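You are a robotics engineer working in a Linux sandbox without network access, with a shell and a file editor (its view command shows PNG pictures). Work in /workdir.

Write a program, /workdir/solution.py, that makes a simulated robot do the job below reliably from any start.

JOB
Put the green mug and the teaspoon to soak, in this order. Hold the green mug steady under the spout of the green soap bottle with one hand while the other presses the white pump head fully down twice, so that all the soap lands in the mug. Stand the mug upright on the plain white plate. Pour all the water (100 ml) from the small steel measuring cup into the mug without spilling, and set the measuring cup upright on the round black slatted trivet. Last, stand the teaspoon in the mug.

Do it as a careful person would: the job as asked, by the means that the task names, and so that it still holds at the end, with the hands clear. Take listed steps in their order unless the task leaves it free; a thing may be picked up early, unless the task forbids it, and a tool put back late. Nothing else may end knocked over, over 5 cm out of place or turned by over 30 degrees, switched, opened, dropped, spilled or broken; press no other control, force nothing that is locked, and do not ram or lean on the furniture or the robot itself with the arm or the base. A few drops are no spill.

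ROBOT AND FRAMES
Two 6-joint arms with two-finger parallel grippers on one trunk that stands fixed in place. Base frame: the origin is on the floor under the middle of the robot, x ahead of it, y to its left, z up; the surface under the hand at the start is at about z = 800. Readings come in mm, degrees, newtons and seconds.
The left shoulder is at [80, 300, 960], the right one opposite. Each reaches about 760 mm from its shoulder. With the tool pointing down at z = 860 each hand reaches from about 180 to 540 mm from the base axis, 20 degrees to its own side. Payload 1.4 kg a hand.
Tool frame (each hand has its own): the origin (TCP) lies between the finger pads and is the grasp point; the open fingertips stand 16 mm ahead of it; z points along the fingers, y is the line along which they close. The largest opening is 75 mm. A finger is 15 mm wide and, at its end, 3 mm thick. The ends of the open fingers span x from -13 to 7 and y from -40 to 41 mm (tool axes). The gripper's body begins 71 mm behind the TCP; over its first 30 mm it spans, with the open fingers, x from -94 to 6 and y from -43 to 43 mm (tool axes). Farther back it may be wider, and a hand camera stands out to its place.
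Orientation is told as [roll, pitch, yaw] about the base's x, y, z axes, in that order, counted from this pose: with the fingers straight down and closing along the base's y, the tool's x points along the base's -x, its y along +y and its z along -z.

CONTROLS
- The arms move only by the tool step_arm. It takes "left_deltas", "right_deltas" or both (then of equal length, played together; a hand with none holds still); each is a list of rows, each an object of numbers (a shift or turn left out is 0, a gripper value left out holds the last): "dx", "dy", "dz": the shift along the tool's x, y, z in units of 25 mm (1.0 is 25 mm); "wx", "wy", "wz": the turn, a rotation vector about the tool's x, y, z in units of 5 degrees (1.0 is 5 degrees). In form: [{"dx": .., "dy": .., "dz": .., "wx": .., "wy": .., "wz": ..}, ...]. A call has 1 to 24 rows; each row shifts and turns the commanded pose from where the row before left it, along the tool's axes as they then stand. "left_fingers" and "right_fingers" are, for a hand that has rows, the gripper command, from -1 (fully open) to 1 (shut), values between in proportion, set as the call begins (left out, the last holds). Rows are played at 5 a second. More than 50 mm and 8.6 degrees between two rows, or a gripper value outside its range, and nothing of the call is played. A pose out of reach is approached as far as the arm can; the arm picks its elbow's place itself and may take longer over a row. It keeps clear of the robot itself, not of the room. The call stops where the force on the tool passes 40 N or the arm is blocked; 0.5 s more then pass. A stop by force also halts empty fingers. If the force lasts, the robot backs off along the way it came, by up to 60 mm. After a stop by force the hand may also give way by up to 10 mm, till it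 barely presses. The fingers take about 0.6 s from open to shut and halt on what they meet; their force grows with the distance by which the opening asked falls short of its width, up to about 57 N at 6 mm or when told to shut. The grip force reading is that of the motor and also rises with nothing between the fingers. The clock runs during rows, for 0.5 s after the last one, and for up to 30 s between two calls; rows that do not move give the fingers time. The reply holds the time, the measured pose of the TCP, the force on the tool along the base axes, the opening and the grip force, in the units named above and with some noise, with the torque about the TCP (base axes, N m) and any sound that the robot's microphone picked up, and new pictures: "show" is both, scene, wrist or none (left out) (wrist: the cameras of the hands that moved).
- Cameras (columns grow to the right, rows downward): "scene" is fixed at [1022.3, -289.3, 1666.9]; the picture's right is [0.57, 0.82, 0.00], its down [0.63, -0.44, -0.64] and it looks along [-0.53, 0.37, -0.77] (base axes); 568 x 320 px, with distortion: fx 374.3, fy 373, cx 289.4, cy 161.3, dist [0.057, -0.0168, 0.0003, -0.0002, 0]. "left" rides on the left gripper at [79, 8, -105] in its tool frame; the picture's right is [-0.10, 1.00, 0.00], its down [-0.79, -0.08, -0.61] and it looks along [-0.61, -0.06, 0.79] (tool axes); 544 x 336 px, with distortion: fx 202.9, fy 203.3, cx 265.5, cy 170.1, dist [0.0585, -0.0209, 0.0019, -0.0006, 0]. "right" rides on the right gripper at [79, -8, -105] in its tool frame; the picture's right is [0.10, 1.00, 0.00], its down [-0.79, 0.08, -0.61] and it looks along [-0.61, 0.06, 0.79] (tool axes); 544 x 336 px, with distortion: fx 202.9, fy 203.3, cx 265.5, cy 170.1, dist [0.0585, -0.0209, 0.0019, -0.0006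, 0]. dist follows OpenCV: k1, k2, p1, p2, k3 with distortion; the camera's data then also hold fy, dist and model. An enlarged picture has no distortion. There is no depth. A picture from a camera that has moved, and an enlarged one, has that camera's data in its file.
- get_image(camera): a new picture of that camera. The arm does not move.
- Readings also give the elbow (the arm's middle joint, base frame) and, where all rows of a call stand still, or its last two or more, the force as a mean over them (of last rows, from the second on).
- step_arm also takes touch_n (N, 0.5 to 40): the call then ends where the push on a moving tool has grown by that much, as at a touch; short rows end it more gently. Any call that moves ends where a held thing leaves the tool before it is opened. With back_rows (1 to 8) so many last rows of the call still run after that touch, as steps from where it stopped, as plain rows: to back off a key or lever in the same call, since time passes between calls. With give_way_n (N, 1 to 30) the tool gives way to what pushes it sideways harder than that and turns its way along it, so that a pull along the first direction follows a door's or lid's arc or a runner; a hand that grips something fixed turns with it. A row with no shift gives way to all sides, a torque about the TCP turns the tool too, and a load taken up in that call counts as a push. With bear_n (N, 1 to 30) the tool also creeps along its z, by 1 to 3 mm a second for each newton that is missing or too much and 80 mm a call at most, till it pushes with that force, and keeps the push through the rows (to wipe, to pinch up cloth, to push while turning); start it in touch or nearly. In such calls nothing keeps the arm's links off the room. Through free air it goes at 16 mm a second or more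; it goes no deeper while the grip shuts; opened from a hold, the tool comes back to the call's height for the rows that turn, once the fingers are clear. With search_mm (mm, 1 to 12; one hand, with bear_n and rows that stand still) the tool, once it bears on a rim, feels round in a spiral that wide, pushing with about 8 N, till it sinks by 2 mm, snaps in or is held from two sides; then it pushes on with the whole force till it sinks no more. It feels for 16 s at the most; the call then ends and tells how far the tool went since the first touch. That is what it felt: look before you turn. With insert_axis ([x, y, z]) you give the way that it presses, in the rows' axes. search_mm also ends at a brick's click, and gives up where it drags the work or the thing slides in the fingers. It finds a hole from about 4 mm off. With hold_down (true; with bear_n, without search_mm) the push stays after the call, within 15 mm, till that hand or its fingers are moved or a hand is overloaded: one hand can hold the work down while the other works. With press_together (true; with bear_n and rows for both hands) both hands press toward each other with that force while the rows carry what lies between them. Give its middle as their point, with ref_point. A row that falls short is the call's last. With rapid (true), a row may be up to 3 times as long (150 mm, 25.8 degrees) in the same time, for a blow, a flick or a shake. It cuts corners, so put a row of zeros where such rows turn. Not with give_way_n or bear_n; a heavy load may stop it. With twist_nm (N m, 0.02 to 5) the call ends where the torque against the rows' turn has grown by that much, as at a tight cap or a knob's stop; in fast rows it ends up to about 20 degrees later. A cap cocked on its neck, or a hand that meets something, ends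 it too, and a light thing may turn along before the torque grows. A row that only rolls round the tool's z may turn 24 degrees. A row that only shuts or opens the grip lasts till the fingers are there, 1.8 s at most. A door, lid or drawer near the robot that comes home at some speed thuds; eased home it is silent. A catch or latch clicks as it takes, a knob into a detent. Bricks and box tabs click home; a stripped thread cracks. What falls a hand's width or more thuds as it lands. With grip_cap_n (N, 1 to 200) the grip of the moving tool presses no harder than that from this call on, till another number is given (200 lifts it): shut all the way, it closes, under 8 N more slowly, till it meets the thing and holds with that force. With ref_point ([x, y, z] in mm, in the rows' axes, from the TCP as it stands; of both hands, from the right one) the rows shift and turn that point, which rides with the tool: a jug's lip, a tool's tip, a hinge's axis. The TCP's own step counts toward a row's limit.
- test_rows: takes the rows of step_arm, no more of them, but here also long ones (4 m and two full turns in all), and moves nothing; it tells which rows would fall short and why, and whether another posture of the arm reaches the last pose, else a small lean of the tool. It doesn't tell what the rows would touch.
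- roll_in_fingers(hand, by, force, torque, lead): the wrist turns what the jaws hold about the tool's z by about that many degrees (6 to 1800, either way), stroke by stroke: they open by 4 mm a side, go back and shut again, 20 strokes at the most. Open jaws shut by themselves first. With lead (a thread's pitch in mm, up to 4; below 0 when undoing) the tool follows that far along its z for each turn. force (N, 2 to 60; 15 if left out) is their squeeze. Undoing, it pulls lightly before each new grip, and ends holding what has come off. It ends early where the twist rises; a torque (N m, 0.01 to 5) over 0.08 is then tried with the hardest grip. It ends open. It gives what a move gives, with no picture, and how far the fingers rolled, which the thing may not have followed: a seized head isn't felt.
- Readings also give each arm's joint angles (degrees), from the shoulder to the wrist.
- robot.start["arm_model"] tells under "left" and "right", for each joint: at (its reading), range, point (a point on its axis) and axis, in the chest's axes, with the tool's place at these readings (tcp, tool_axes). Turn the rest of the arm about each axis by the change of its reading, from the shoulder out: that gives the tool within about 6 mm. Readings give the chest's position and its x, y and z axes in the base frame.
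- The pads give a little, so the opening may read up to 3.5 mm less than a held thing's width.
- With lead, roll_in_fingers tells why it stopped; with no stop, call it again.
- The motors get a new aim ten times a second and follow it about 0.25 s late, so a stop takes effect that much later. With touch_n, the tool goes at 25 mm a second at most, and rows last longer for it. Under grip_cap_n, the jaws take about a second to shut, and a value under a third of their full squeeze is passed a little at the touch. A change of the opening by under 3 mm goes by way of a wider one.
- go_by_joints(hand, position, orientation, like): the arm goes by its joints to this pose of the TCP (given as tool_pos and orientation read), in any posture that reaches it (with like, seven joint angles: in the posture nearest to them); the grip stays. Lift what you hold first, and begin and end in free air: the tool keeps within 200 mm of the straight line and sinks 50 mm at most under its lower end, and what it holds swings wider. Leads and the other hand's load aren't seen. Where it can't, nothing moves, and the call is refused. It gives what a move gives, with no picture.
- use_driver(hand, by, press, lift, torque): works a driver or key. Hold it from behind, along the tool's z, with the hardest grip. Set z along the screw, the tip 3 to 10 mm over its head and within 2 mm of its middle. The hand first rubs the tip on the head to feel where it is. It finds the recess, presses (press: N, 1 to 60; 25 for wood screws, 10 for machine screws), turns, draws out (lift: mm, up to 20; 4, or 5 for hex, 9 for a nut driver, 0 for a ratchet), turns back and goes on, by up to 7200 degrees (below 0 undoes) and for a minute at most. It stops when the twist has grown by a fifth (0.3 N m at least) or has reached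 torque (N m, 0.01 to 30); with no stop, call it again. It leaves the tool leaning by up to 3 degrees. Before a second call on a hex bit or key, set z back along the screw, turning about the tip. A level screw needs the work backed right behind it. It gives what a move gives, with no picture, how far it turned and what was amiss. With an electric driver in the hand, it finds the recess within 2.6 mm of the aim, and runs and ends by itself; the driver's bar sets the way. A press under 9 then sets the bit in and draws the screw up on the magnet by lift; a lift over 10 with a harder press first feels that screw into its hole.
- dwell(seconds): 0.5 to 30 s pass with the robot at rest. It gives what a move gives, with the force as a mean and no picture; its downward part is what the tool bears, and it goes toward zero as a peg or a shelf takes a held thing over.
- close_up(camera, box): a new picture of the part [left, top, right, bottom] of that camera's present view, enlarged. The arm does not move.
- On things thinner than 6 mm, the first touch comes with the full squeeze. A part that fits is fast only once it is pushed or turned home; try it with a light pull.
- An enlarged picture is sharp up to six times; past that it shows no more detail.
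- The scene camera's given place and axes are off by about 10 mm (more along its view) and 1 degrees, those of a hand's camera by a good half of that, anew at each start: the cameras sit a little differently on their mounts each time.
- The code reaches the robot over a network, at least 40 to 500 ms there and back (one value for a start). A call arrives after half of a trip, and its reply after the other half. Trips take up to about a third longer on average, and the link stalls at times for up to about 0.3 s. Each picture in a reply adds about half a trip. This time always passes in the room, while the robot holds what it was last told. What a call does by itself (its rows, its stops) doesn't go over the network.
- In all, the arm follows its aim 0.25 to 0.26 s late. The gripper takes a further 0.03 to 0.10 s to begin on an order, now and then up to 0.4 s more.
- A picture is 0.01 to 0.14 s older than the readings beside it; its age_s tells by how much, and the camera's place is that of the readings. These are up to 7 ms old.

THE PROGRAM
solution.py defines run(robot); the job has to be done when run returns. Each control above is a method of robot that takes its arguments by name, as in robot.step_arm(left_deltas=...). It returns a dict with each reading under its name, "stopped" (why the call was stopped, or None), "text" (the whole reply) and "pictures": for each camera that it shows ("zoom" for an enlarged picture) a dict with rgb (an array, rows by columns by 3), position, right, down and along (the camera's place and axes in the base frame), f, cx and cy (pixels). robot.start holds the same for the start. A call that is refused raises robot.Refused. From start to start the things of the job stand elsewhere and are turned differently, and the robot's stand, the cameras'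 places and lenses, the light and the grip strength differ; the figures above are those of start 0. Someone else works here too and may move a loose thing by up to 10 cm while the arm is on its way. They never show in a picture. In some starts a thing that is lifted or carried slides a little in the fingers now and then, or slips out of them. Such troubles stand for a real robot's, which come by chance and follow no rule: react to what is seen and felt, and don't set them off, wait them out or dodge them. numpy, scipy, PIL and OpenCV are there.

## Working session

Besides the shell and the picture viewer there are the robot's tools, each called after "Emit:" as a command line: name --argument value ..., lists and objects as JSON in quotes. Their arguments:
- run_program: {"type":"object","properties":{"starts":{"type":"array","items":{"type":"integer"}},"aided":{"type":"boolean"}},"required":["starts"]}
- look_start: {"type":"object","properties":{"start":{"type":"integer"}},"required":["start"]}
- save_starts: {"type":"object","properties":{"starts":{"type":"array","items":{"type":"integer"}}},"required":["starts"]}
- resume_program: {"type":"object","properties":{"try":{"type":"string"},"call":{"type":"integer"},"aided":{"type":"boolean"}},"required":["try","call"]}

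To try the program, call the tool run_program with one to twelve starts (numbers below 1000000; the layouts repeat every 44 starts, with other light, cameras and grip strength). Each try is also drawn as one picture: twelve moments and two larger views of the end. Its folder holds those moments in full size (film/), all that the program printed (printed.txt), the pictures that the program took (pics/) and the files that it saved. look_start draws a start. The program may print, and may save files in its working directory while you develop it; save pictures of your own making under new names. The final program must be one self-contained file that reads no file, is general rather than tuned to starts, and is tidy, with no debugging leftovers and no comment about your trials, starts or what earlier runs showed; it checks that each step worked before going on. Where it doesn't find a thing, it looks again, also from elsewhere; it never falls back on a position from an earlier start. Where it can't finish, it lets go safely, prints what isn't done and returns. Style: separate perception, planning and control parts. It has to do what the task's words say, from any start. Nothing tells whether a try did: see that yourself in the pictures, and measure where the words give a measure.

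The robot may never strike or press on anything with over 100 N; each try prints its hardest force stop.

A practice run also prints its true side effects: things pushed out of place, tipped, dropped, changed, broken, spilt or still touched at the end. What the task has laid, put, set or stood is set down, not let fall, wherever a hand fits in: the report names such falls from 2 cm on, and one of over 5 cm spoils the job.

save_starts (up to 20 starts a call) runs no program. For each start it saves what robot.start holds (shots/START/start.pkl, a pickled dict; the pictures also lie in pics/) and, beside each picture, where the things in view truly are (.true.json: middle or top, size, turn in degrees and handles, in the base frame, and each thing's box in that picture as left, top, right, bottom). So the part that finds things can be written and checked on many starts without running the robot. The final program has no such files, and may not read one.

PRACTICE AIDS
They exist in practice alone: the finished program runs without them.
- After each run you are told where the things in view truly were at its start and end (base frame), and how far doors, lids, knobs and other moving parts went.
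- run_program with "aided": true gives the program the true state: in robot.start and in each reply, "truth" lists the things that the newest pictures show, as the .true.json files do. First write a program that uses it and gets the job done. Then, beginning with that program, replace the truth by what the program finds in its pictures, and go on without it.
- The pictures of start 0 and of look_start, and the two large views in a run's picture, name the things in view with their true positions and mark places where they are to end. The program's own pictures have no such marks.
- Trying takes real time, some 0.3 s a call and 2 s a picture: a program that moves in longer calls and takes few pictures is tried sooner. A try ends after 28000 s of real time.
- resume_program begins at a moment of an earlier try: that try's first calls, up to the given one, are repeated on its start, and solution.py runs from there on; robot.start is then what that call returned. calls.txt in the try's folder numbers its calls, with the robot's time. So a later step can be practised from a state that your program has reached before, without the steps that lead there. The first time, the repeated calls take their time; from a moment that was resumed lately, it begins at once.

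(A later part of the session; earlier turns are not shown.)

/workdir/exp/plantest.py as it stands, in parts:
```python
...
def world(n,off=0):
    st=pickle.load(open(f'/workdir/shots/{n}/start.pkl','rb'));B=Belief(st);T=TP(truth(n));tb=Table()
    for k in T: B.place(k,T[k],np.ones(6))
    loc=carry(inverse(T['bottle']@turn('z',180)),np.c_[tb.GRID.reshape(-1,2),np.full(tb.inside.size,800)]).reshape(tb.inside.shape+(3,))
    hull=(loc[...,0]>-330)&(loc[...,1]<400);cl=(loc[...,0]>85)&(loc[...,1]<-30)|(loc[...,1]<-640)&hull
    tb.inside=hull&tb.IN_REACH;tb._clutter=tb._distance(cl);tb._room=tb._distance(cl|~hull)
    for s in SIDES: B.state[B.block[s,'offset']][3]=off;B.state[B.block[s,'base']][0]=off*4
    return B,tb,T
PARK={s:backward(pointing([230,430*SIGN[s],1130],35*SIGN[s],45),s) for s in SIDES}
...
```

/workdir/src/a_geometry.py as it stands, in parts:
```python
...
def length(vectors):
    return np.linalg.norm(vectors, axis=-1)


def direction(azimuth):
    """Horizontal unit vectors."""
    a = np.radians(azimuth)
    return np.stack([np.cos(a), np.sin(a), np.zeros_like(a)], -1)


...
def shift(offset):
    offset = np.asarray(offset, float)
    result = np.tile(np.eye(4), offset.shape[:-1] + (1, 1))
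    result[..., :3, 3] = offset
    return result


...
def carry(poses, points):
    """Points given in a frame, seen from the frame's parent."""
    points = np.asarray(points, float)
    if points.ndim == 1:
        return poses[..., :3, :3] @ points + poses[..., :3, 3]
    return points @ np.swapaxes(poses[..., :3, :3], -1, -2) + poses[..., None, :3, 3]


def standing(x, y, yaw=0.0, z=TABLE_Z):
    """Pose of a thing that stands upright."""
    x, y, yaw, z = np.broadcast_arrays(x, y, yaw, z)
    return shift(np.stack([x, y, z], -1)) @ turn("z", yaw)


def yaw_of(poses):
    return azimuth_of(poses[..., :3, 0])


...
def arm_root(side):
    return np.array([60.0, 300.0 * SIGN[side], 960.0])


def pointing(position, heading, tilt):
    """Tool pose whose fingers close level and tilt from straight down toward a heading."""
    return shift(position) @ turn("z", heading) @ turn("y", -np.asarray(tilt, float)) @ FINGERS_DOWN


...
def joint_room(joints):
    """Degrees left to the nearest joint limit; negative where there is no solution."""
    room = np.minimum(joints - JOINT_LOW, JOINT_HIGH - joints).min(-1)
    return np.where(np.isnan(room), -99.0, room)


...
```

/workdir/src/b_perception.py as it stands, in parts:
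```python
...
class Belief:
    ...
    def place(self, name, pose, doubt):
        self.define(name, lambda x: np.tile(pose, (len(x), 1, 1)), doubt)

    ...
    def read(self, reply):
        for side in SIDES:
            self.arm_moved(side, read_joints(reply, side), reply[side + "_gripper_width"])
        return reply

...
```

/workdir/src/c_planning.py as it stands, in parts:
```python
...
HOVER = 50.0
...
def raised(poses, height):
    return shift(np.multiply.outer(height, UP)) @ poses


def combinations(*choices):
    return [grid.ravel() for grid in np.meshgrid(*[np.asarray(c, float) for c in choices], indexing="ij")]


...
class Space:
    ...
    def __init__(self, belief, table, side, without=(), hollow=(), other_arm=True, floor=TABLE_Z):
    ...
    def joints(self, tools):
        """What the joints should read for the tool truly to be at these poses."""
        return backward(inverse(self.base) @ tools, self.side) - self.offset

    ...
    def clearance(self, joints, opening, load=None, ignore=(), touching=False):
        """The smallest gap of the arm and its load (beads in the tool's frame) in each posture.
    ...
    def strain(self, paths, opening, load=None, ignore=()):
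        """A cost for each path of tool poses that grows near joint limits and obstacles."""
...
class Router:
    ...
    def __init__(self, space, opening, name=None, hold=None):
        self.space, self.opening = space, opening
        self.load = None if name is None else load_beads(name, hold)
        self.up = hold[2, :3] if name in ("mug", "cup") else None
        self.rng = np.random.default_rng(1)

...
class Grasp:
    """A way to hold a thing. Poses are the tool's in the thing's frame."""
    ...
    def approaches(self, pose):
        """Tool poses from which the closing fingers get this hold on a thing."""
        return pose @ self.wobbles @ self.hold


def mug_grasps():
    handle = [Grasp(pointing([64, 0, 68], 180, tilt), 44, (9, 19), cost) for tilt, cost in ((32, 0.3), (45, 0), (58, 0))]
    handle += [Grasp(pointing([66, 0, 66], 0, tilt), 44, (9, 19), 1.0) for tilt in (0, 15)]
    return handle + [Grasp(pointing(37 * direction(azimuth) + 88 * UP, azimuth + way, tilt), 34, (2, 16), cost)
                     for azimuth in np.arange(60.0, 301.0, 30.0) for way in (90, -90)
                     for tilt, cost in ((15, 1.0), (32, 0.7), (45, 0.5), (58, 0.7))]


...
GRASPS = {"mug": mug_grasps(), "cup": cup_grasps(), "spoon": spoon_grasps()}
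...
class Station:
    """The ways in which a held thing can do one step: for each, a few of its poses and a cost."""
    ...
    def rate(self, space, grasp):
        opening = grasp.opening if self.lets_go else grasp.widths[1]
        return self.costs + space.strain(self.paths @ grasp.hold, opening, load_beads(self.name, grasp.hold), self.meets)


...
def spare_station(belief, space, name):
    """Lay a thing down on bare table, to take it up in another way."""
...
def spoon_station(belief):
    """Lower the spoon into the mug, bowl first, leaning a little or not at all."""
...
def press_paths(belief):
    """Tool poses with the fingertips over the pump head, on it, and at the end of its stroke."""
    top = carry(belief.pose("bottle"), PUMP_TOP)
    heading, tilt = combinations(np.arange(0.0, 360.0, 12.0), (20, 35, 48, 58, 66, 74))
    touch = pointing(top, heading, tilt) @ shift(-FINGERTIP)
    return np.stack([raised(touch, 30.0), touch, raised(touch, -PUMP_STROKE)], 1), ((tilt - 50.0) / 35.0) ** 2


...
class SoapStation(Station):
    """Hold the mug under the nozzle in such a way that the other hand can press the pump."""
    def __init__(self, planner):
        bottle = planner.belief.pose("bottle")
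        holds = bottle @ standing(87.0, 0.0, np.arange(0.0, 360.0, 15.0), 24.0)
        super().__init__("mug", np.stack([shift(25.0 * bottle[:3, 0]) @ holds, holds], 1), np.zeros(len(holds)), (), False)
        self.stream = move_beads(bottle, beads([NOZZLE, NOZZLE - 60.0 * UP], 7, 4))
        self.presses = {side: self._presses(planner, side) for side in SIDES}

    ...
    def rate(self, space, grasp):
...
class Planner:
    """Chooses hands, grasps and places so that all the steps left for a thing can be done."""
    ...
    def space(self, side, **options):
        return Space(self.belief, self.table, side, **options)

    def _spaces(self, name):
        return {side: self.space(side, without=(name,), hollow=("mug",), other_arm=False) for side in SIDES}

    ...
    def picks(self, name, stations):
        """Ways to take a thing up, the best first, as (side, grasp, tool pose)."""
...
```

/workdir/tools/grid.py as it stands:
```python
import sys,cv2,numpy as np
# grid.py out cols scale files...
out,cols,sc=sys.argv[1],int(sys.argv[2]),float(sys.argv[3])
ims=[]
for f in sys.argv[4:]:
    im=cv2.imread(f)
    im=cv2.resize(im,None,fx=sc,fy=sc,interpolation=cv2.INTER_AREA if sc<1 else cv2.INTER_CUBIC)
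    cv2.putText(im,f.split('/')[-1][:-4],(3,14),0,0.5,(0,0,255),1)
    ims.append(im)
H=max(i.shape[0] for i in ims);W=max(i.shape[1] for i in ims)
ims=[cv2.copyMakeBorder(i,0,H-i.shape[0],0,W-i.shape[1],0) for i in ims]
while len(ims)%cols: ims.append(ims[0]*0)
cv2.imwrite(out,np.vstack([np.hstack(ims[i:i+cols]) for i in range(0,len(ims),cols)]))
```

```bash
cd /workdir/exp; (OMP_NUM_THREADS=1 timeout 550 python3 plantest.py 0 $(seq 4 23) > /tmp/p1.txt 2>&1 &  OMP_NUM_THREADS=1 timeout 550 python3 plantest.py 0 $(seq 24 43) > /tmp/p2.txt 2>&1; wait); cat /tmp/p1.txt /tmp/p2.txt
```

```text
4 1 1 | mug NOPICK!! | cup L4(0.2)/1 do(0.2)/2 do(0.0)/2 | spoon R15(3.0)/1 do(1.9)/2 2s
5 1 2 | mug R66(9.5)/1 lay(8.8)/1 L2(5.8)/2 do(2.5)/1 lay(3.3)/2 R1(0.0)/2 do(0.0)/2 | cup R4(0.1)/1 do(0.0)/2 do(0.1)/3 | spoon L15(6.1)/1 lay(4.8)/1 R8(1.2)/1 do(1.2)/2 15s
6 1 1 | mug L1(2.0)/2 do(2.0)/2 do(0.0)/2 | cup L6(3.6)/1 lay(3.0)/1 L4(0.0)/1 do(0.0)/2 do(0.0)/3 | spoon L0(4.3)/1 do(2.1)/2 4s
7 1 2 | mug L44(3.7)/1 do(3.0)/2 do(0.0)/2 | cup L7(4.2)/1 lay(3.8)/1 L4(0.5)/1 do(0.5)/2 do(0.0)/4 | spoon L3(7.3)/2 lay(4.7)/2 L8(1.1)/1 do(1.1)/2 5s
8 1 1 | mug R0(3.4)/2 do(2.7)/2 do(0.0)/2 | cup R4(0.5)/1 do(0.2)/2 do(0.4)/3 | spoon L14(4.4)/1 lay(4.3)/1 R8(1.3)/1 do(1.3)/2 4s
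9 1 1 | mug R0(3.0)/2 do(2.7)/2 do(0.0)/2 | cup R4(0.4)/2 do(0.0)/3 do(0.4)/2 | spoon R15(1.7)/2 do(1.0)/2 3s
10 1 1 | mug R56(3.7)/1 do(3.0)/2 do(0.0)/2 | cup L7(4.4)/1 lay(4.0)/1 L4(0.7)/1 do(0.6)/2 do(0.1)/4 | spoon L0(3.8)/1 do(2.1)/2 4s
11 1 2 | mug R20(4.1)/1 do(3.4)/2 do(0.0)/2 | cup L8(3.5)/1 lay(3.1)/1 R4(0.1)/1 do(0.1)/2 do(0.0)/2 | spoon R8(2.4)/2 do(1.3)/2 5s
12 1 1 | mug R72(3.4)/1 do(2.7)/2 do(0.0)/2 | cup L7(3.6)/1 lay(3.2)/1 R4(0.2)/1 do(0.2)/2 do(0.0)/2 | spoon R15(3.4)/2 do(1.4)/2 4s
13 1 1 | mug R1(2.0)/1 do(2.0)/1 do(0.0)/3 | cup L2(3.8)/1 lay(3.8)/1 R3(0.8)/1 do(0.4)/3 do(0.3)/2 | spoon R8(2.0)/2 do(1.4)/2 4s
14 1 1 | mug R1(2.0)/1 do(2.0)/2 do(0.0)/2 | cup R4(0.2)/2 do(0.2)/2 do(0.0)/2 | spoon L8(4.0)/1 do(4.0)/3 3s
15 1 1 | mug L28(3.7)/1 do(3.0)/1 do(0.0)/2 | cup L4(0.5)/1 do(0.1)/2 do(0.0)/3 | spoon L0(4.6)/1 do(2.1)/2 3s
16 1 2 | mug R56(3.8)/1 do(3.1)/2 do(0.0)/2 | cup R4(0.2)/2 do(0.2)/4 do(0.0)/3 | spoon R1(11.5)/2 do(4.7)/3 5s
17 1 2 | mug L36(3.7)/1 do(3.0)/2 do(0.0)/2 | cup L4(0.5)/1 do(0.5)/2 do(0.0)/4 | spoon L3(7.9)/1 lay(4.7)/2 L8(1.1)/1 do(1.1)/2 6s
18 1 1 | mug R0(3.0)/2 do(2.7)/2 do(0.0)/2 | cup R4(0.4)/1 do(0.0)/2 do(0.2)/2 | spoon L10(4.5)/1 lay(4.2)/1 R8(1.2)/1 do(1.2)/2 5s
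19 1 2 | mug L2(1.7)/1 do(1.7)/3 do(0.0)/2 | cup L6(3.5)/1 lay(3.1)/1 L4(0.1)/1 do(0.1)/2 do(0.0)/3 | spoon L2(4.8)/1 lay(4.1)/2 L8(1.1)/1 do(1.1)/2 7s
20 1 2 | mug R32(3.8)/1 do(3.1)/2 do(0.0)/3 | cup L1(3.4)/1 lay(3.2)/1 R4(0.2)/1 do(0.2)/2 do(0.0)/3 | spoon R14(1.8)/2 do(1.8)/2 5s
21 1 1 | mug L1(3.1)/1 do(2.1)/2 do(0.0)/2 | cup L4(0.7)/1 do(0.5)/2 do(0.2)/4 | spoon L2(6.1)/1 lay(4.1)/2 L8(1.1)/1 do(1.1)/2 6s
22 1 1 | mug L1(2.1)/1 do(2.0)/2 do(0.0)/2 | cup L7(4.2)/1 lay(3.5)/1 L4(0.4)/1 do(0.3)/2 do(0.0)/3 | spoon L8(2.1)/1 do(1.1)/3 5s
23 1 2 | mug R1(2.5)/2 do(2.5)/1 do(0.0)/2 | cup L7(3.9)/1 lay(3.5)/1 L3(0.5)/1 do(0.1)/2 do(0.2)/3 | spoon L2(8.2)/1 lay(4.1)/2 L8(1.1)/1 do(1.1)/2 6s
24 1 1 | mug R2(1.7)/2 do(1.7)/3 do(0.0)/3 | cup L4(0.3)/1 do(0.3)/3 do(0.0)/4 | spoon L8(1.7)/1 do(1.1)/2 3s
25 1 1 | mug R2(1.9)/2 do(1.9)/2 do(0.0)/2 | cup L4(0.0)/1 do(0.0)/2 do(0.0)/3 | spoon L8(1.4)/1 do(1.1)/2 4s
26 1 1 | mug L2(1.9)/2 do(1.9)/2 do(0.0)/2 | cup L4(2.4)/1 do(0.3)/2 do(0.0)/3 | spoon L8(2.5)/1 do(1.1)/4 4s
27 1 1 | mug NOPICK!! | cup L4(0.8)/1 do(0.7)/2 do(0.0)/2 | spoon L2(4.1)/1 lay(4.1)/1 R8(1.1)/1 do(1.1)/2 4s
28 1 1 | mug NOPICK!! | cup L7(3.7)/1 lay(3.3)/1 L4(0.1)/1 do(0.1)/2 do(0.0)/2 | spoon L15(4.4)/1 do(3.8)/2 2s
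29 1 1 | mug R48(3.8)/1 do(3.1)/2 do(0.0)/2 | cup L3(3.2)/1 lay(3.2)/1 R4(0.2)/1 do(0.2)/2 do(0.0)/2 | spoon R2(6.4)/2 lay(4.4)/1 R8(1.4)/1 do(1.4)/2 5s
30 1 2 | mug R0(3.1)/2 do(2.8)/2 do(0.0)/2 | cup R4(0.1)/1 do(0.1)/2 do(0.0)/2 | spoon R2(6.9)/2 lay(4.7)/1 R8(1.7)/1 do(1.7)/2 5s
31 1 2 | mug R2(2.1)/2 do(2.1)/2 do(0.0)/2 | cup L4(0.0)/1 do(0.0)/2 do(0.0)/2 | spoon L8(1.9)/1 do(1.1)/2 3s
32 1 2 | mug R2(1.8)/2 do(1.8)/3 do(0.0)/3 | cup L7(3.8)/1 lay(3.4)/1 L4(0.1)/1 do(0.1)/2 do(0.0)/4 | spoon L0(4.3)/1 do(2.1)/2 4s
33 1 1 | mug R40(3.2)/1 do(2.5)/1 do(0.0)/2 | cup L6(3.8)/1 lay(3.4)/1 R4(0.4)/1 do(0.1)/2 do(0.2)/3 | spoon R15(1.8)/2 do(1.2)/3 5s
34 1 1 | mug R20(3.4)/1 do(2.7)/2 do(0.0)/3 | cup L5(3.2)/1 do(0.6)/2 do(0.0)/3 | spoon L8(2.9)/1 do(2.6)/2 4s
35 1 1 | mug NOPICK!! | cup L5(2.1)/1 do(0.3)/2 do(0.2)/2 | spoon L8(2.0)/1 do(1.4)/2 3s
36 1 1 | mug L44(3.4)/1 do(2.7)/2 do(0.0)/2 | cup L4(0.1)/1 do(0.0)/2 do(0.1)/3 | spoon L2(4.1)/1 lay(4.1)/2 L8(1.1)/1 do(1.1)/2 5s
37 1 1 | mug R72(3.4)/1 do(2.7)/2 do(0.0)/2 | cup R3(5.8)/1 do(0.6)/2 do(2.2)/3 | spoon L2(4.9)/1 lay(4.8)/1 R14(1.8)/1 do(1.8)/2 5s
38 1 1 | mug R2(1.8)/2 do(1.8)/2 do(0.0)/2 | cup L4(0.1)/1 do(0.0)/2 do(0.0)/3 | spoon L8(2.1)/1 do(1.1)/4 4s
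39 1 1 | mug R0(2.4)/2 do(2.1)/2 do(0.0)/2 | cup L8(3.5)/1 lay(3.1)/1 R4(0.1)/2 do(0.1)/2 do(0.0)/2 | spoon R15(2.1)/2 do(1.1)/2 6s
40 1 1 | mug R72(4.4)/1 do(3.7)/1 do(0.0)/2 | cup R4(0.4)/1 do(0.2)/2 do(0.2)/3 | spoon L6(5.3)/1 lay(4.3)/1 R8(1.3)/1 do(1.3)/2 5s
41 1 2 | mug R56(3.8)/1 do(3.1)/2 do(0.0)/2 | cup R3(3.6)/1 do(0.3)/3 do(0.3)/4 | spoon L2(4.9)/1 lay(4.3)/1 R8(1.3)/1 do(1.3)/2 5s
42 1 1 | mug NOPICK!! | cup R4(3.0)/2 do(0.0)/2 lay(3.0)/2 L4(0.0)/1 do(0.0)/2 | spoon L8(1.6)/1 do(1.3)/2 5s
43 1 2 | mug L1(2.1)/2 do(1.7)/2 do(0.0)/2 | cup L6(3.4)/1 lay(3.0)/1 L4(0.0)/1 do(0.0)/2 do(0.0)/2 | spoon L9(2.8)/1 do(2.1)/2 5s
```

```bash
cd /workdir/exp; cat > dbg1.py <<'E'
from plantest import *
for n in (2,4,27,28,35,42,5):
    B,tb,T=world(n);P=Planner(B,tb)
    for s in SIDES: B.joints[s]=PARK[s].copy()
    b=T['bottle'];print(n,'bottle',b[:2,3],yaw_of(b),'mug',T['mug'][:2,3],yaw_of(T['mug']).round(),'plate',T['plate'][:2,3],'d',[length(b[:2,3]-arm_root(s)[:2]).round() for s in SIDES])
    st=SoapStation(P)
    sp=P._spaces('mug')
    for s in SIDES:
        paths,c=press_paths(B);c=c+P.space(s,without=('bottle','mug'),other_arm=False).strain(paths,2.0)
        base=np.array([Station.rate(st,sp[s],g).min() for g in GRASPS['mug']]);full=np.array([st.rate(sp[s],g).min() for g in GRASPS['mug']])
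        print('   ',s,'presses',len(st.presses[s]),np.isfinite(c).sum(),'holds',np.isfinite(base).sum(),base.min().round(1),np.isfinite(full).sum(),full.min())
E
OMP_NUM_THREADS=1 python3 dbg1.py; cd ..; python3 tools/grid.py view/a.png 3 0.9 shots/{2,4,27,28,35,42}/pics/*scene.png
```

```text
2 bottle [764.  57.] -135.0 mug [619.4 -62.1] -35.0 plate [ 767. -198.] d [np.float64(745.0), np.float64(789.0)]
    left presses 0 0 holds 2 1.7 0 inf
    right presses 0 0 holds 2 1.7 0 inf
4 bottle [764. -14.] -135.0 mug [ 573.2 -137.4] -130.0 plate [ 768. -304.] d [np.float64(771.0), np.float64(760.0)]
    left presses 0 0 holds 1 2.5 0 inf
    right presses 0 0 holds 18 1.7 0 inf
27 bottle [764. -14.] -135.0 mug [ 606.9 -168.7] -147.0 plate [ 779. -288.] d [np.float64(771.0), np.float64(760.0)]
    left presses 0 0 holds 1 1.8 0 inf
    right presses 0 0 holds 18 1.7 0 inf
28 bottle [764.  57.] -135.0 mug [577.6 -66.8] -107.0 plate [ 761. -218.] d [np.float64(745.0), np.float64(789.0)]
    left presses 0 0 holds 2 1.7 0 inf
    right presses 0 0 holds 2 1.7 0 inf
35 bottle [764. -85.] -135.0 mug [ 592.7 -201.9] -132.0 plate [ 785. -382.] d [np.float64(802.0), np.float64(736.0)]
    left presses 0 0 holds 0 inf 0 inf
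    right presses 2 2 holds 21 1.7 0 inf
42 bottle [764. -14.] -135.0 mug [ 621.8 -123.6] 50.0 plate [ 783. -306.] d [np.float64(771.0), np.float64(760.0)]
    left presses 0 0 holds 1 1.8 0 inf
    right presses 0 0 holds 18 1.7 0 inf
5 bottle [ 580. -300.] 180.0 mug [ 475.7 -220.6] -114.0 plate [ 383. -484.] d [np.float64(794.0), np.float64(520.0)]
    left presses 0 0 holds 1 1.8 1 2.483571958846462
    right presses 24 51 holds 77 1.7 0 inf
```

View /workdir/view/a.png

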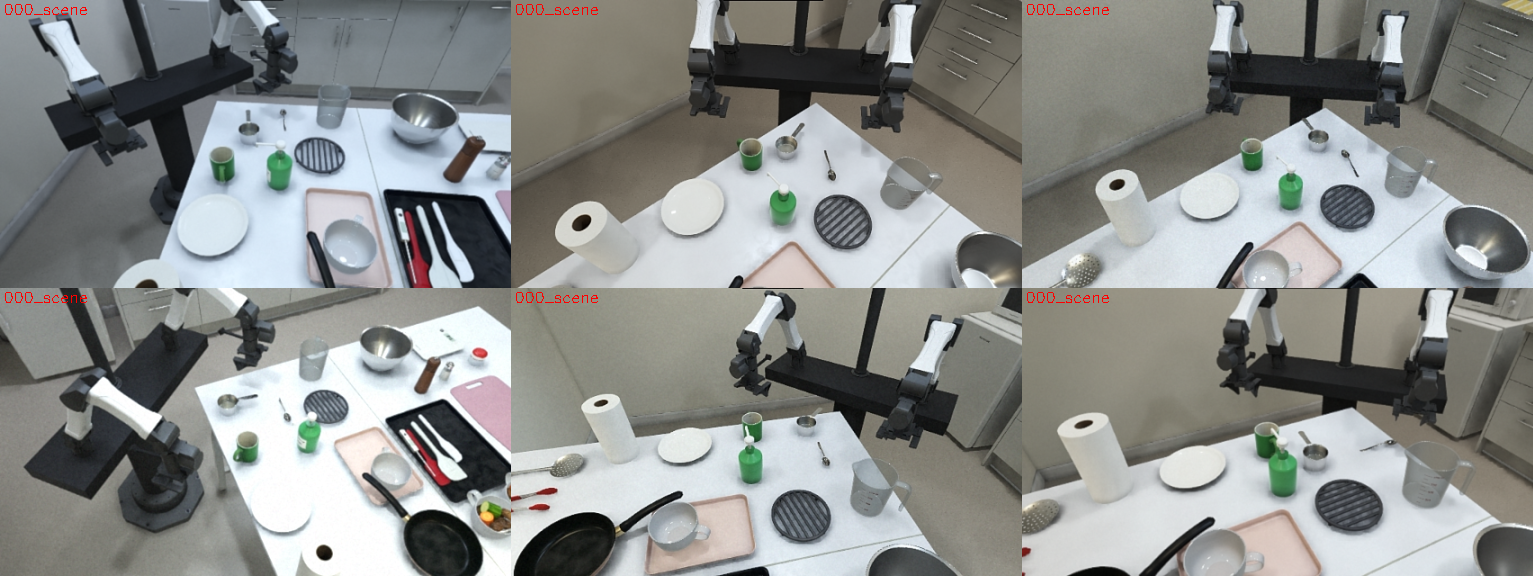

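```bash
cd /workdir; python3 - <<'E'
s=open('src/c_planning.py').read()
s=s.replace("""((32, 0.3), (45, 0), (58, 0))]
""","""((32, 0.3), (45, 0), (58, 0))]
    handle += [Grasp(pointing([67, 0, 70], 180, 67), 44, (9, 19), 0.3)]
""")
s=s.replace("""    heading, tilt = combinations(np.arange(0.0, 360.0, 12.0), (20, 35, 48, 58, 66, 74))
    touch = pointing(top, heading, tilt) @ shift(-FINGERTIP)
    return np.stack([raised(touch, 30.0), touch, raised(touch, -PUMP_STROKE)], 1), ((tilt - 50.0) / 35.0) ** 2
""","""    heading, tilt, short = combinations(np.arange(0.0, 360.0, 6.0), (20, 35, 48, 58, 66, 74, 82, 90), (0, 6))
    heading, tilt, short = (values[(tilt > 80) | (short == 0) & ((tilt > 70) | (heading % 12 == 0))] for values in (heading, tilt, short))
    touch = pointing(top - short[:, None] * direction(heading), heading, tilt) @ shift(-FINGERTIP)
    return np.stack([raised(touch, 25.0), touch, raised(touch, -PUMP_STROKE)], 1), ((tilt - 50.0) / 35.0) ** 2 + 0.3 * short
""")
s=s.replace("""        holds = bottle @ standing(87.0, 0.0, np.arange(0.0, 360.0, 15.0), 24.0)
        super().__init__("mug", np.stack([shift(25.0 * bottle[:3, 0]) @ holds, holds], 1), np.zeros(len(holds)), (), False)
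""","""        aside, yaw = combinations((0, 11, -11), np.arange(0.0, 360.0, 12.0))
        holds = bottle @ standing(87.0, aside, yaw, 24.0)
        super().__init__("mug", np.stack([shift(25.0 * bottle[:3, 0]) @ holds, holds], 1), np.abs(aside) / 11.0, (), False)
""")
open('src/c_planning.py','w').write(s)
E
cd exp; (OMP_NUM_THREADS=1 python3 plantest.py 0 2 4 27 28 35 42 5 >/tmp/p1.txt 2>&1 & OMP_NUM_THREADS=1 python3 plantest.py -6 2 4 27 28 35 42 5 > /tmp/p2.txt 2>&1; wait); cat /tmp/p1.txt /tmp/p2.txt
cat > dbg2.py <<'E'
from plantest import *
n=0;B,tb,T=world(n);P=Planner(B,tb)
for k in T: print(k,T[k][:2,3].round(),yaw_of(T[k]).round())
B.place('cup',T['trivet']@shift([0,0,18]),np.ones(6));B.place('mug',T['plate']@shift([0,0,6]),np.ones(6))
sp=P._spaces('spoon')
for s in SIDES:
  for i,g in enumerate(GRASPS['spoon']):
    tools=g.approaches(T['spoon']);j=sp[s].joints(tools);r=joint_room(j);k=r.argmax()
    if r[k]>-20: print(s,i,r[k].round(),j[k].round(),sp[s].clearance(j[k:k+1],g.opening,None,(),True).round(),sp[s].strain(np.stack([raised(tools, HOVER), tools], 1), g.opening).min())
E
python3 dbg2.py
```

```text
2 1 1 | mug R44(6.5)/1 lay(5.9)/1 R2(2.9)/1 do(2.9)/2 do(0.0)/2 | cup L3(6.8)/1 lay(6.8)/1 R4(3.8)/1 do(0.8)/2 lay(3.0)/2 L4(0.0)/1 do(0.0)/2 | spoon L2(4.6)/1 lay(4.6)/1 R8(1.6)/1 do(1.4)/2 9s
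4 1 1 | mug R2(3.9)/1 do(3.9)/1 do(0.0)/2 | cup R4(4.0)/1 do(0.9)/2 lay(3.0)/2 L4(0.0)/1 do(0.0)/2 | spoon L6(4.4)/1 lay(4.4)/1 R8(1.4)/1 do(1.4)/2 5s
27 1 1 | mug R2(3.9)/1 do(3.9)/1 do(0.0)/2 | cup R4(3.7)/1 do(0.7)/2 lay(3.0)/2 L4(0.0)/1 do(0.0)/2 | spoon L2(4.7)/1 lay(4.7)/1 R8(1.7)/1 do(1.7)/2 5s
28 1 1 | mug R2(2.9)/1 do(2.9)/2 do(0.0)/2 | cup L7(7.3)/1 lay(6.9)/1 R4(3.9)/1 do(0.9)/2 lay(3.0)/2 L4(0.0)/1 do(0.0)/2 | spoon L14(4.7)/1 lay(4.6)/1 R8(1.6)/1 do(1.4)/2 5s
35 1 1 | mug R2(17.1)/1 lay(17.1)/1 L3(14.1)/2 do(8.4)/2 lay(4.2)/2 R2(0.0)/2 do(0.0)/1 | cup R4(5.2)/1 do(1.0)/2 lay(4.2)/2 L4(1.2)/1 do(1.2)/1 | spoon R14(4.9)/1 lay(4.9)/2 R8(1.9)/1 do(1.9)/2 11s
42 1 1 | mug R48(9.3)/1 lay(8.8)/2 R2(5.8)/2 do(5.8)/2 do(0.0)/2 | cup R4(3.8)/1 do(0.8)/3 lay(3.0)/2 L4(0.0)/1 do(0.0)/2 | spoon L2(4.9)/1 lay(4.9)/1 R8(1.9)/1 do(1.9)/2 6s
5 1 2 | mug R67(9.6)/1 lay(8.9)/1 L2(5.9)/2 do(2.6)/1 lay(3.3)/2 R1(0.0)/2 do(0.0)/2 | cup R4(0.1)/1 do(0.0)/2 do(0.1)/3 | spoon L15(6.1)/1 lay(4.8)/1 R8(1.2)/1 do(1.2)/2 14s
2 1 1 | mug R45(7.5)/1 lay(6.8)/1 R2(3.8)/1 do(3.6)/2 do(0.2)/2 | cup L3(8.0)/1 lay(8.0)/1 R4(5.0)/1 do(1.8)/2 lay(3.2)/2 L4(0.2)/1 do(0.2)/1 | spoon L2(7.0)/1 lay(7.0)/1 R8(2.4)/1 do(2.0)/2 7s
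4 1 1 | mug NOPICK!! | cup L4(0.5)/1 do(0.2)/2 do(0.3)/2 | spoon R15(4.3)/1 do(2.4)/2 2s
27 1 1 | mug NOPICK!! | cup L4(1.9)/1 do(1.6)/2 do(0.3)/2 | spoon L2(5.4)/1 lay(4.5)/1 L8(1.5)/1 do(1.4)/2 3s
28 1 1 | mug R2(3.7)/1 do(3.6)/2 do(0.0)/2 | cup L8(7.6)/1 lay(7.2)/1 R4(4.2)/1 do(1.0)/2 lay(3.2)/2 L4(0.2)/1 do(0.2)/1 | spoon L14(6.8)/2 lay(6.2)/1 R8(2.6)/1 do(1.9)/2 4s
35 1 1 | mug NOPICK!! | cup L5(3.0)/1 do(0.6)/2 do(0.9)/2 | spoon R15(2.7)/1 do(2.0)/2 3s
42 1 1 | mug NOPICK!! | cup R4(3.3)/1 do(0.0)/2 lay(3.3)/2 L4(0.3)/1 do(0.3)/1 | spoon L9(2.2)/1 do(2.2)/2 4s
5 1 2 | mug R68(10.1)/1 lay(9.6)/1 L2(6.5)/2 do(3.0)/2 lay(3.3)/2 R1(0.0)/2 do(0.0)/2 | cup R4(0.4)/1 do(0.0)/2 do(0.4)/3 | spoon L15(6.8)/1 lay(4.7)/1 R8(1.1)/1 do(1.1)/2 16s
mug [500.  41.] 109.0
cup [539. 187.] 165.0
spoon [620. 146.] 75.0
plate [ 461. -190.] 28.0
trivet [770. 180.] 90.0
bottle [630.  50.] 180.0
roll [ 420. -400.] -0.0
jug [830. 400.] -0.0
left 0 22.0 [-4. 68. 38. 59. -0. 89.] [30.] 1.7215973706534362
left 1 24.0 [-7. 67. 40. 55. 10. 72.] [30.] 2.5331301953974843
left 2 43.0 [-11.  58.  59.  37.  21.  65.] [29.] 0.04356821618126011
left 3 51.0 [-15.  55.  69.  26.  35.  66.] [17.] 0.7806729034856161
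left 4 24.0 [-12.  67.  40.  58.  -1. -92.] [30.] 1.1184752652354384
left 5 24.0 [-10.  67.  40.  55. -11. -76.] [28.] 2.5297761536182524
left 6 34.0 [ -4.  62.  50.  48. -27. -80.] [29.] 0.5910899736185149
left 7 34.0 [ -0.  63.  52.  46. -41. -83.] [17.] 1.123379687094641
left 10 11.0 [-10.  73.  27.  61.  25.  63.] [29.] inf
left 11 34.0 [-14.  64.  50.  43.  38.  64.] [18.] 1.1438272893183488
```

```bash
cd /workdir/exp; cat > dbg2.py <<'E'
from plantest import *
n=0;B,tb,T=world(n);P=Planner(B,tb)
B.place('cup',T['trivet']@shift([0,0,18]),np.ones(6));B.place('mug',T['plate']@shift([0,0,6]),np.ones(6))
sp=P._spaces('spoon');st=spoon_station(B)
for s in SIDES: print(s,np.array([st.rate(sp[s],g).min() for g in GRASPS['spoon']]))
spare=spare_station(B,sp['left'],'spoon');print(len(spare.paths),np.unique(carry(spare.paths[:,1],[50,0,0]).round(),axis=0))
for s in SIDES: print(s,np.array([np.isfinite(spare.rate(sp[s],g)).sum() for g in GRASPS['spoon']]))
print(P.picks('spoon',[st])[:1],P.totals[:5])
E
python3 dbg2.py;  OMP_NUM_THREADS=1 python3 plantest.py 0 0
```

```text
left [2.1 4.  inf inf inf inf inf inf 1.1 2.1 inf inf inf inf 5.7 4. ]
right [2.1 4.  inf inf inf inf 4.5 2.8 1.1 2.1 inf inf inf 5.1 2.1 1.5]
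258 [[370.   0. 800.]
 [370. 110. 800.]
 [375. -55. 800.]
 [375.  55. 800.]
 [375. 165. 800.]
 [425.  -5. 800.]
 [425. 105. 800.]
 [430.  50. 800.]
 [430. 160. 800.]
 [480.   0. 800.]
 [480. 110. 800.]
 [485.  55. 800.]
 [525. -50. 800.]
 [535.   5. 800.]]
left [100 111 118 121 115 120 122 111  96 112 118 125 119 122 119 110]
right [25 34 72 81 34 59 85 77 27 30 65 83 33 66 85 75]
[('left', Grasp(hold=array([[-1.,  0.,  0., 72.],
       [ 0.,  1.,  0.,  0.],
       [ 0.,  0., -1., 16.],
       [ 0.,  0.,  0.,  1.]]), opening=26, widths=(0.6, 10), cost=0.0, wobbles=array([[[  1. ,   0. ,   0. ,   0. ],
        [  0. ,   1. ,   0. ,   0. ],
        [  0. ,   0. ,   1. ,   0. ],
        [  0. ,   0. ,   0. ,   1. ]],

       [[  1. ,  -0.2,   0. ,   1.1],
        [  0.2,   1. ,   0. , -12.5],
        [  0. ,   0. ,   1. ,   0. ],
        [  0. ,   0. ,   0. ,   1. ]],

       [[  1. ,   0.2,   0. ,   1.1],
        [ -0.2,   1. ,   0. ,  12.5],
        [  0. ,   0. ,   1. ,   0. ],
        [  0. ,   0. ,   0. ,   1. ]],

       [[  0.9,  -0.3,   0. ,   4.3],
        [  0.3,   0.9,   0. , -24.6],
        [  0. ,   0. ,   1. ,   0. ],
        [  0. ,   0. ,   0. ,   1. ]],

       [[  0.9,   0.3,   0. ,   4.3],
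        [ -0.3,   0.9,   0. ,  24.6],
        [  0. ,   0. ,   1. ,   0. ],
        [  0. ,   0. ,   0. ,   1. ]],

       [[  1. ,   0. ,   0. ,   0. ],
        [  0. ,   1. ,  -0.1,   0. ],
        [  0. ,   0.1,   1. ,   0. ],
        [  0. ,   0. ,   0. ,   1. ]],

       [[  1. ,  -0.2,   0. ,   1.1],
        [  0.2,   1. ,  -0.1, -12.5],
        [  0. ,   0.1,   1. ,   0. ],
        [  0. ,   0. ,   0. ,   1. ]],

       [[  1. ,   0.2,  -0. ,   1.1],
        [ -0.2,   1. ,  -0.1,  12.5],
        [  0. ,   0.1,   1. ,   0. ],
        [  0. ,   0. ,   0. ,   1. ]],

       [[  0.9,  -0.3,   0. ,   4.3],
        [  0.3,   0.9,  -0.1, -24.6],
        [  0. ,   0.1,   1. ,   0. ],
        [  0. ,   0. ,   0. ,   1. ]],

       [[  0.9,   0.3,  -0. ,   4.3],
        [ -0.3,   0.9,  -0.1,  24.6],
        [  0. ,   0.1,   1. ,   0. ],
        [  0. ,   0. ,   0. ,   1. ]],

       [[  1. ,   0. ,   0. ,   0. ],
        [  0. ,   1. ,   0.1,   0. ],
        [  0. ,  -0.1,   1. ,   0. ],
        [  0. ,   0. ,   0. ,   1. ]],

       [[  1. ,  -0.2,  -0. ,   1.1],
        [  0.2,   1. ,   0.1, -12.5],
        [  0. ,  -0.1,   1. ,   0. ],
        [  0. ,   0. ,   0. ,   1. ]],

       [[  1. ,   0.2,   0. ,   1.1],
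        [ -0.2,   1. ,   0.1,  12.5],
        [  0. ,  -0.1,   1. ,   0. ],
        [  0. ,   0. ,   0. ,   1. ]],

       [[  0.9,  -0.3,  -0. ,   4.3],
        [  0.3,   0.9,   0.1, -24.6],
        [  0. ,  -0.1,   1. ,   0. ],
        [  0. ,   0. ,   0. ,   1. ]],

       [[  0.9,   0.3,   0. ,   4.3],
        [ -0.3,   0.9,   0.1,  24.6],
        [  0. ,  -0.1,   1. ,   0. ],
        [  0. ,   0. ,   0. ,   1. ]],

       [[  1. ,   0. ,   0. ,   0. ],
        [  0. ,   1. ,  -0.3,   0. ],
        [  0. ,   0.3,   1. ,   0. ],
        [  0. ,   0. ,   0. ,   1. ]],

       [[  1. ,  -0.2,   0. ,   1.1],
        [  0.2,   1. ,  -0.3, -12.5],
        [  0. ,   0.3,   1. ,   0. ],
        [  0. ,   0. ,   0. ,   1. ]],

       [[  1. ,   0.2,  -0. ,   1.1],
        [ -0.2,   1. ,  -0.3,  12.5],
        [  0. ,   0.3,   1. ,   0. ],
        [  0. ,   0. ,   0. ,   1. ]],

       [[  0.9,  -0.3,   0.1,   4.3],
        [  0.3,   0.9,  -0.2, -24.6],
        [  0. ,   0.3,   1. ,   0. ],
        [  0. ,   0. ,   0. ,   1. ]],

       [[  0.9,   0.3,  -0.1,   4.3],
        [ -0.3,   0.9,  -0.2,  24.6],
        [  0. ,   0.3,   1. ,   0. ],
        [  0. ,   0. ,   0. ,   1. ]],

       [[  1. ,   0. ,   0. ,   0. ],
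        [  0. ,   1. ,   0.3,   0. ],
        [  0. ,  -0.3,   1. ,   0. ],
        [  0. ,   0. ,   0. ,   1. ]],

       [[  1. ,  -0.2,  -0. ,   1.1],
        [  0.2,   1. ,   0.3, -12.5],
        [  0. ,  -0.3,   1. ,   0. ],
        [  0. ,   0. ,   0. ,   1. ]],

       [[  1. ,   0.2,   0. ,   1.1],
        [ -0.2,   1. ,   0.3,  12.5],
        [  0. ,  -0.3,   1. ,   0. ],
        [  0. ,   0. ,   0. ,   1. ]],

       [[  0.9,  -0.3,  -0.1,   4.3],
        [  0.3,   0.9,   0.2, -24.6],
        [  0. ,  -0.3,   1. ,   0. ],
        [  0. ,   0. ,   0. ,   1. ]],

       [[  0.9,   0.3,   0.1,   4.3],
        [ -0.3,   0.9,   0.2,  24.6],
        [  0. ,  -0.3,   1. ,   0. ],
        [  0. ,   0. ,   0. ,   1. ]]]), wobble_costs=array([0. , 0.3, 0.3, 1.2, 1.2, 0.5, 0.8, 0.8, 1.8, 1.8, 0.5, 0.8, 0.8, 1.8, 1.8, 1.9, 2.2, 2.2, 3.1, 3.1, 1.9, 2.2, 2.2, 3.1, 3.1])), array([[  0.1,  -1. ,   0.3, 634.3],
       [ -1. ,  -0.1,   0. , 214.8],
       [  0. ,  -0.3,  -1. , 815.5],
       [  0. ,   0. ,   0. ,   1. ]]))] [6.9 8.7 inf inf inf]
0 1 2 | mug L0(3.3)/1 do(2.7)/2 do(0.3)/2 | cup L4(0.1)/1 do(0.1)/2 do(0.0)/3 | spoon NOPICK!! 2s
```

```bash
cd /workdir; ls exp runs | head -120; cat exp/base21.py; ls runs/024*/ | head; grep -l test_rows -r exp runs/*/printed.txt | head
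```

```text
exp:
__pycache__
base21.py
calib.py
cam.py
collect.py
crops.py
data.py
dbg1.py
dbg2.py
fingers.py
fitcam.py
fitfing.py
fitmodel.py
fitmodel2.py
kin.py
lay.py
mv.py
ov.py
plantest.py
pour.py
ptest.py
ptest2.py
show.py
state.pkl
stats.py
worst.py

runs:
004_start21
005_start21
006_start21
007_start21
007_start3
008_start21
009_start21
010_start21
011_start21
012_start21
013_start21
014_start21
015_start21
016_start21
017_start21
018_start21
019_start21
020_start21
021_start21
022_start21
023_start21
024_start21
025_start0
025_start1
025_start15
025_start16
025_start2
025_start23
025_start26
025_start28
025_start31
025_start42
025_start5
025_start6
import sys; sys.path[:0]=['/workdir/src','/workdir/exp']
from d_control import *
import pickle
np.set_printoptions(precision=1,suppress=True,linewidth=200)
class X:
    OFF=np.array([0.76,0.29,0.72,-5.75,-1.34,0.98]);B=np.array([-27,-1.75,5.4])
    def __init__(s,robot):
        s.robot=robot;s.a=Arm(robot,'left');s.o=open('res.txt','w');s.truth={t['name']:t for t in robot.start['truth']};s.log=[]
    def p(s,*a): print(*a,file=s.o,flush=True)
    def q(s,M): return backward(shift(-s.B)@M,'left')-s.OFF
    def true(s,q=None): return shift(s.B)@forward((s.a.joints if q is None else q)+s.OFF,'left')
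    def path(s,P,fix=False,**kw):
        Q=s.q(P)
        if joint_room(Q).min()<0: s.p('UNREACH',Q[joint_room(Q).argmin()]);raise GiveUp('x')
        s.a.follow(Q[1:],**kw);m=s.a.miss()
        if fix: s.a.settle()
        s.p('  t',s.a.reply['clock'],'miss %.1f -> %.1f'%(m,s.a.miss()),'dq',s.a.joints-s.a.goal,'bias',s.a.bias,'W %.2f'%s.a.weight(),'w',s.a.opening)
    def line(s,M,**kw): s.path(between(s.true(s.a.goal),M,30),**kw)
    def joint(s,M,**kw): s.path(s.true(np.linspace(s.a.goal,s.q(M),30)),**kw)
    def look(s,tag,name,at=None,wrist=True,half=60):
        r=s.robot.get_image(camera='scene');s.truth.update({t['name']:t for t in r['truth']})
        if wrist:
            w=s.robot.get_image(camera='left');s.truth.update({t['name']:t for t in w['truth']});cv2.imwrite(f'{tag}_w.png',w['pictures']['left']['rgb'][...,::-1]);s.log.append((tag,w))
        t=s.truth[name];s.p(tag,t['centre'],t['yaw'],'tilt',t['tilt'],t.get('handles'),'tcp',s.true()[:3,3],'w',s.a.opening,{k:v for k,v in t.items() if k not in('name','centre','yaw','tilt','handles','size')})
        sc=s.robot.start['pictures']['scene'];d=(s.true()[:3,3] if at is None else np.array(at))-sc['position']; z=d@sc['along']
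        u,v=sc['cx']+sc['f']*(d@sc['right'])/z, sc['cy']+sc['f']*(d@sc['down'])/z;h=half*320/568
        r=s.robot.close_up(camera='scene',box=[int(u-half),int(v-h),int(u+half),int(v+h)]);cv2.imwrite(f'{tag}_z.png',r['pictures']['zoom']['rgb'][...,::-1]);s.log.append((tag,r))
    def pose(s,name):
        t=s.truth[name];off={'mug':19,'measuring cup':43.5}.get(name,0);c=np.array(t['centre'])-off*direction(t['yaw']);return standing(c[0],c[1],t['yaw'])
    def park(s):
        b=Arm(s.robot,'right');P=forward(b.goal,'right')
        b.follow(backward(between(P,shift([0,0,100])@P,10),'right'));b.follow(np.linspace(b.goal,backward(pointing([250,-420,1150],-30,50),'right'),20))
        s.line(shift([0,0,100])@s.true(s.a.goal))
    def done(s): pickle.dump(s.log,open('log.pkl','wb'))
a0_w.png
a0_z.png
a2_w.png
a2_z.png
a5_z.png
b0_w.png
b0_z.png
b2_w.png
b2_z.png
b5_z.png
```

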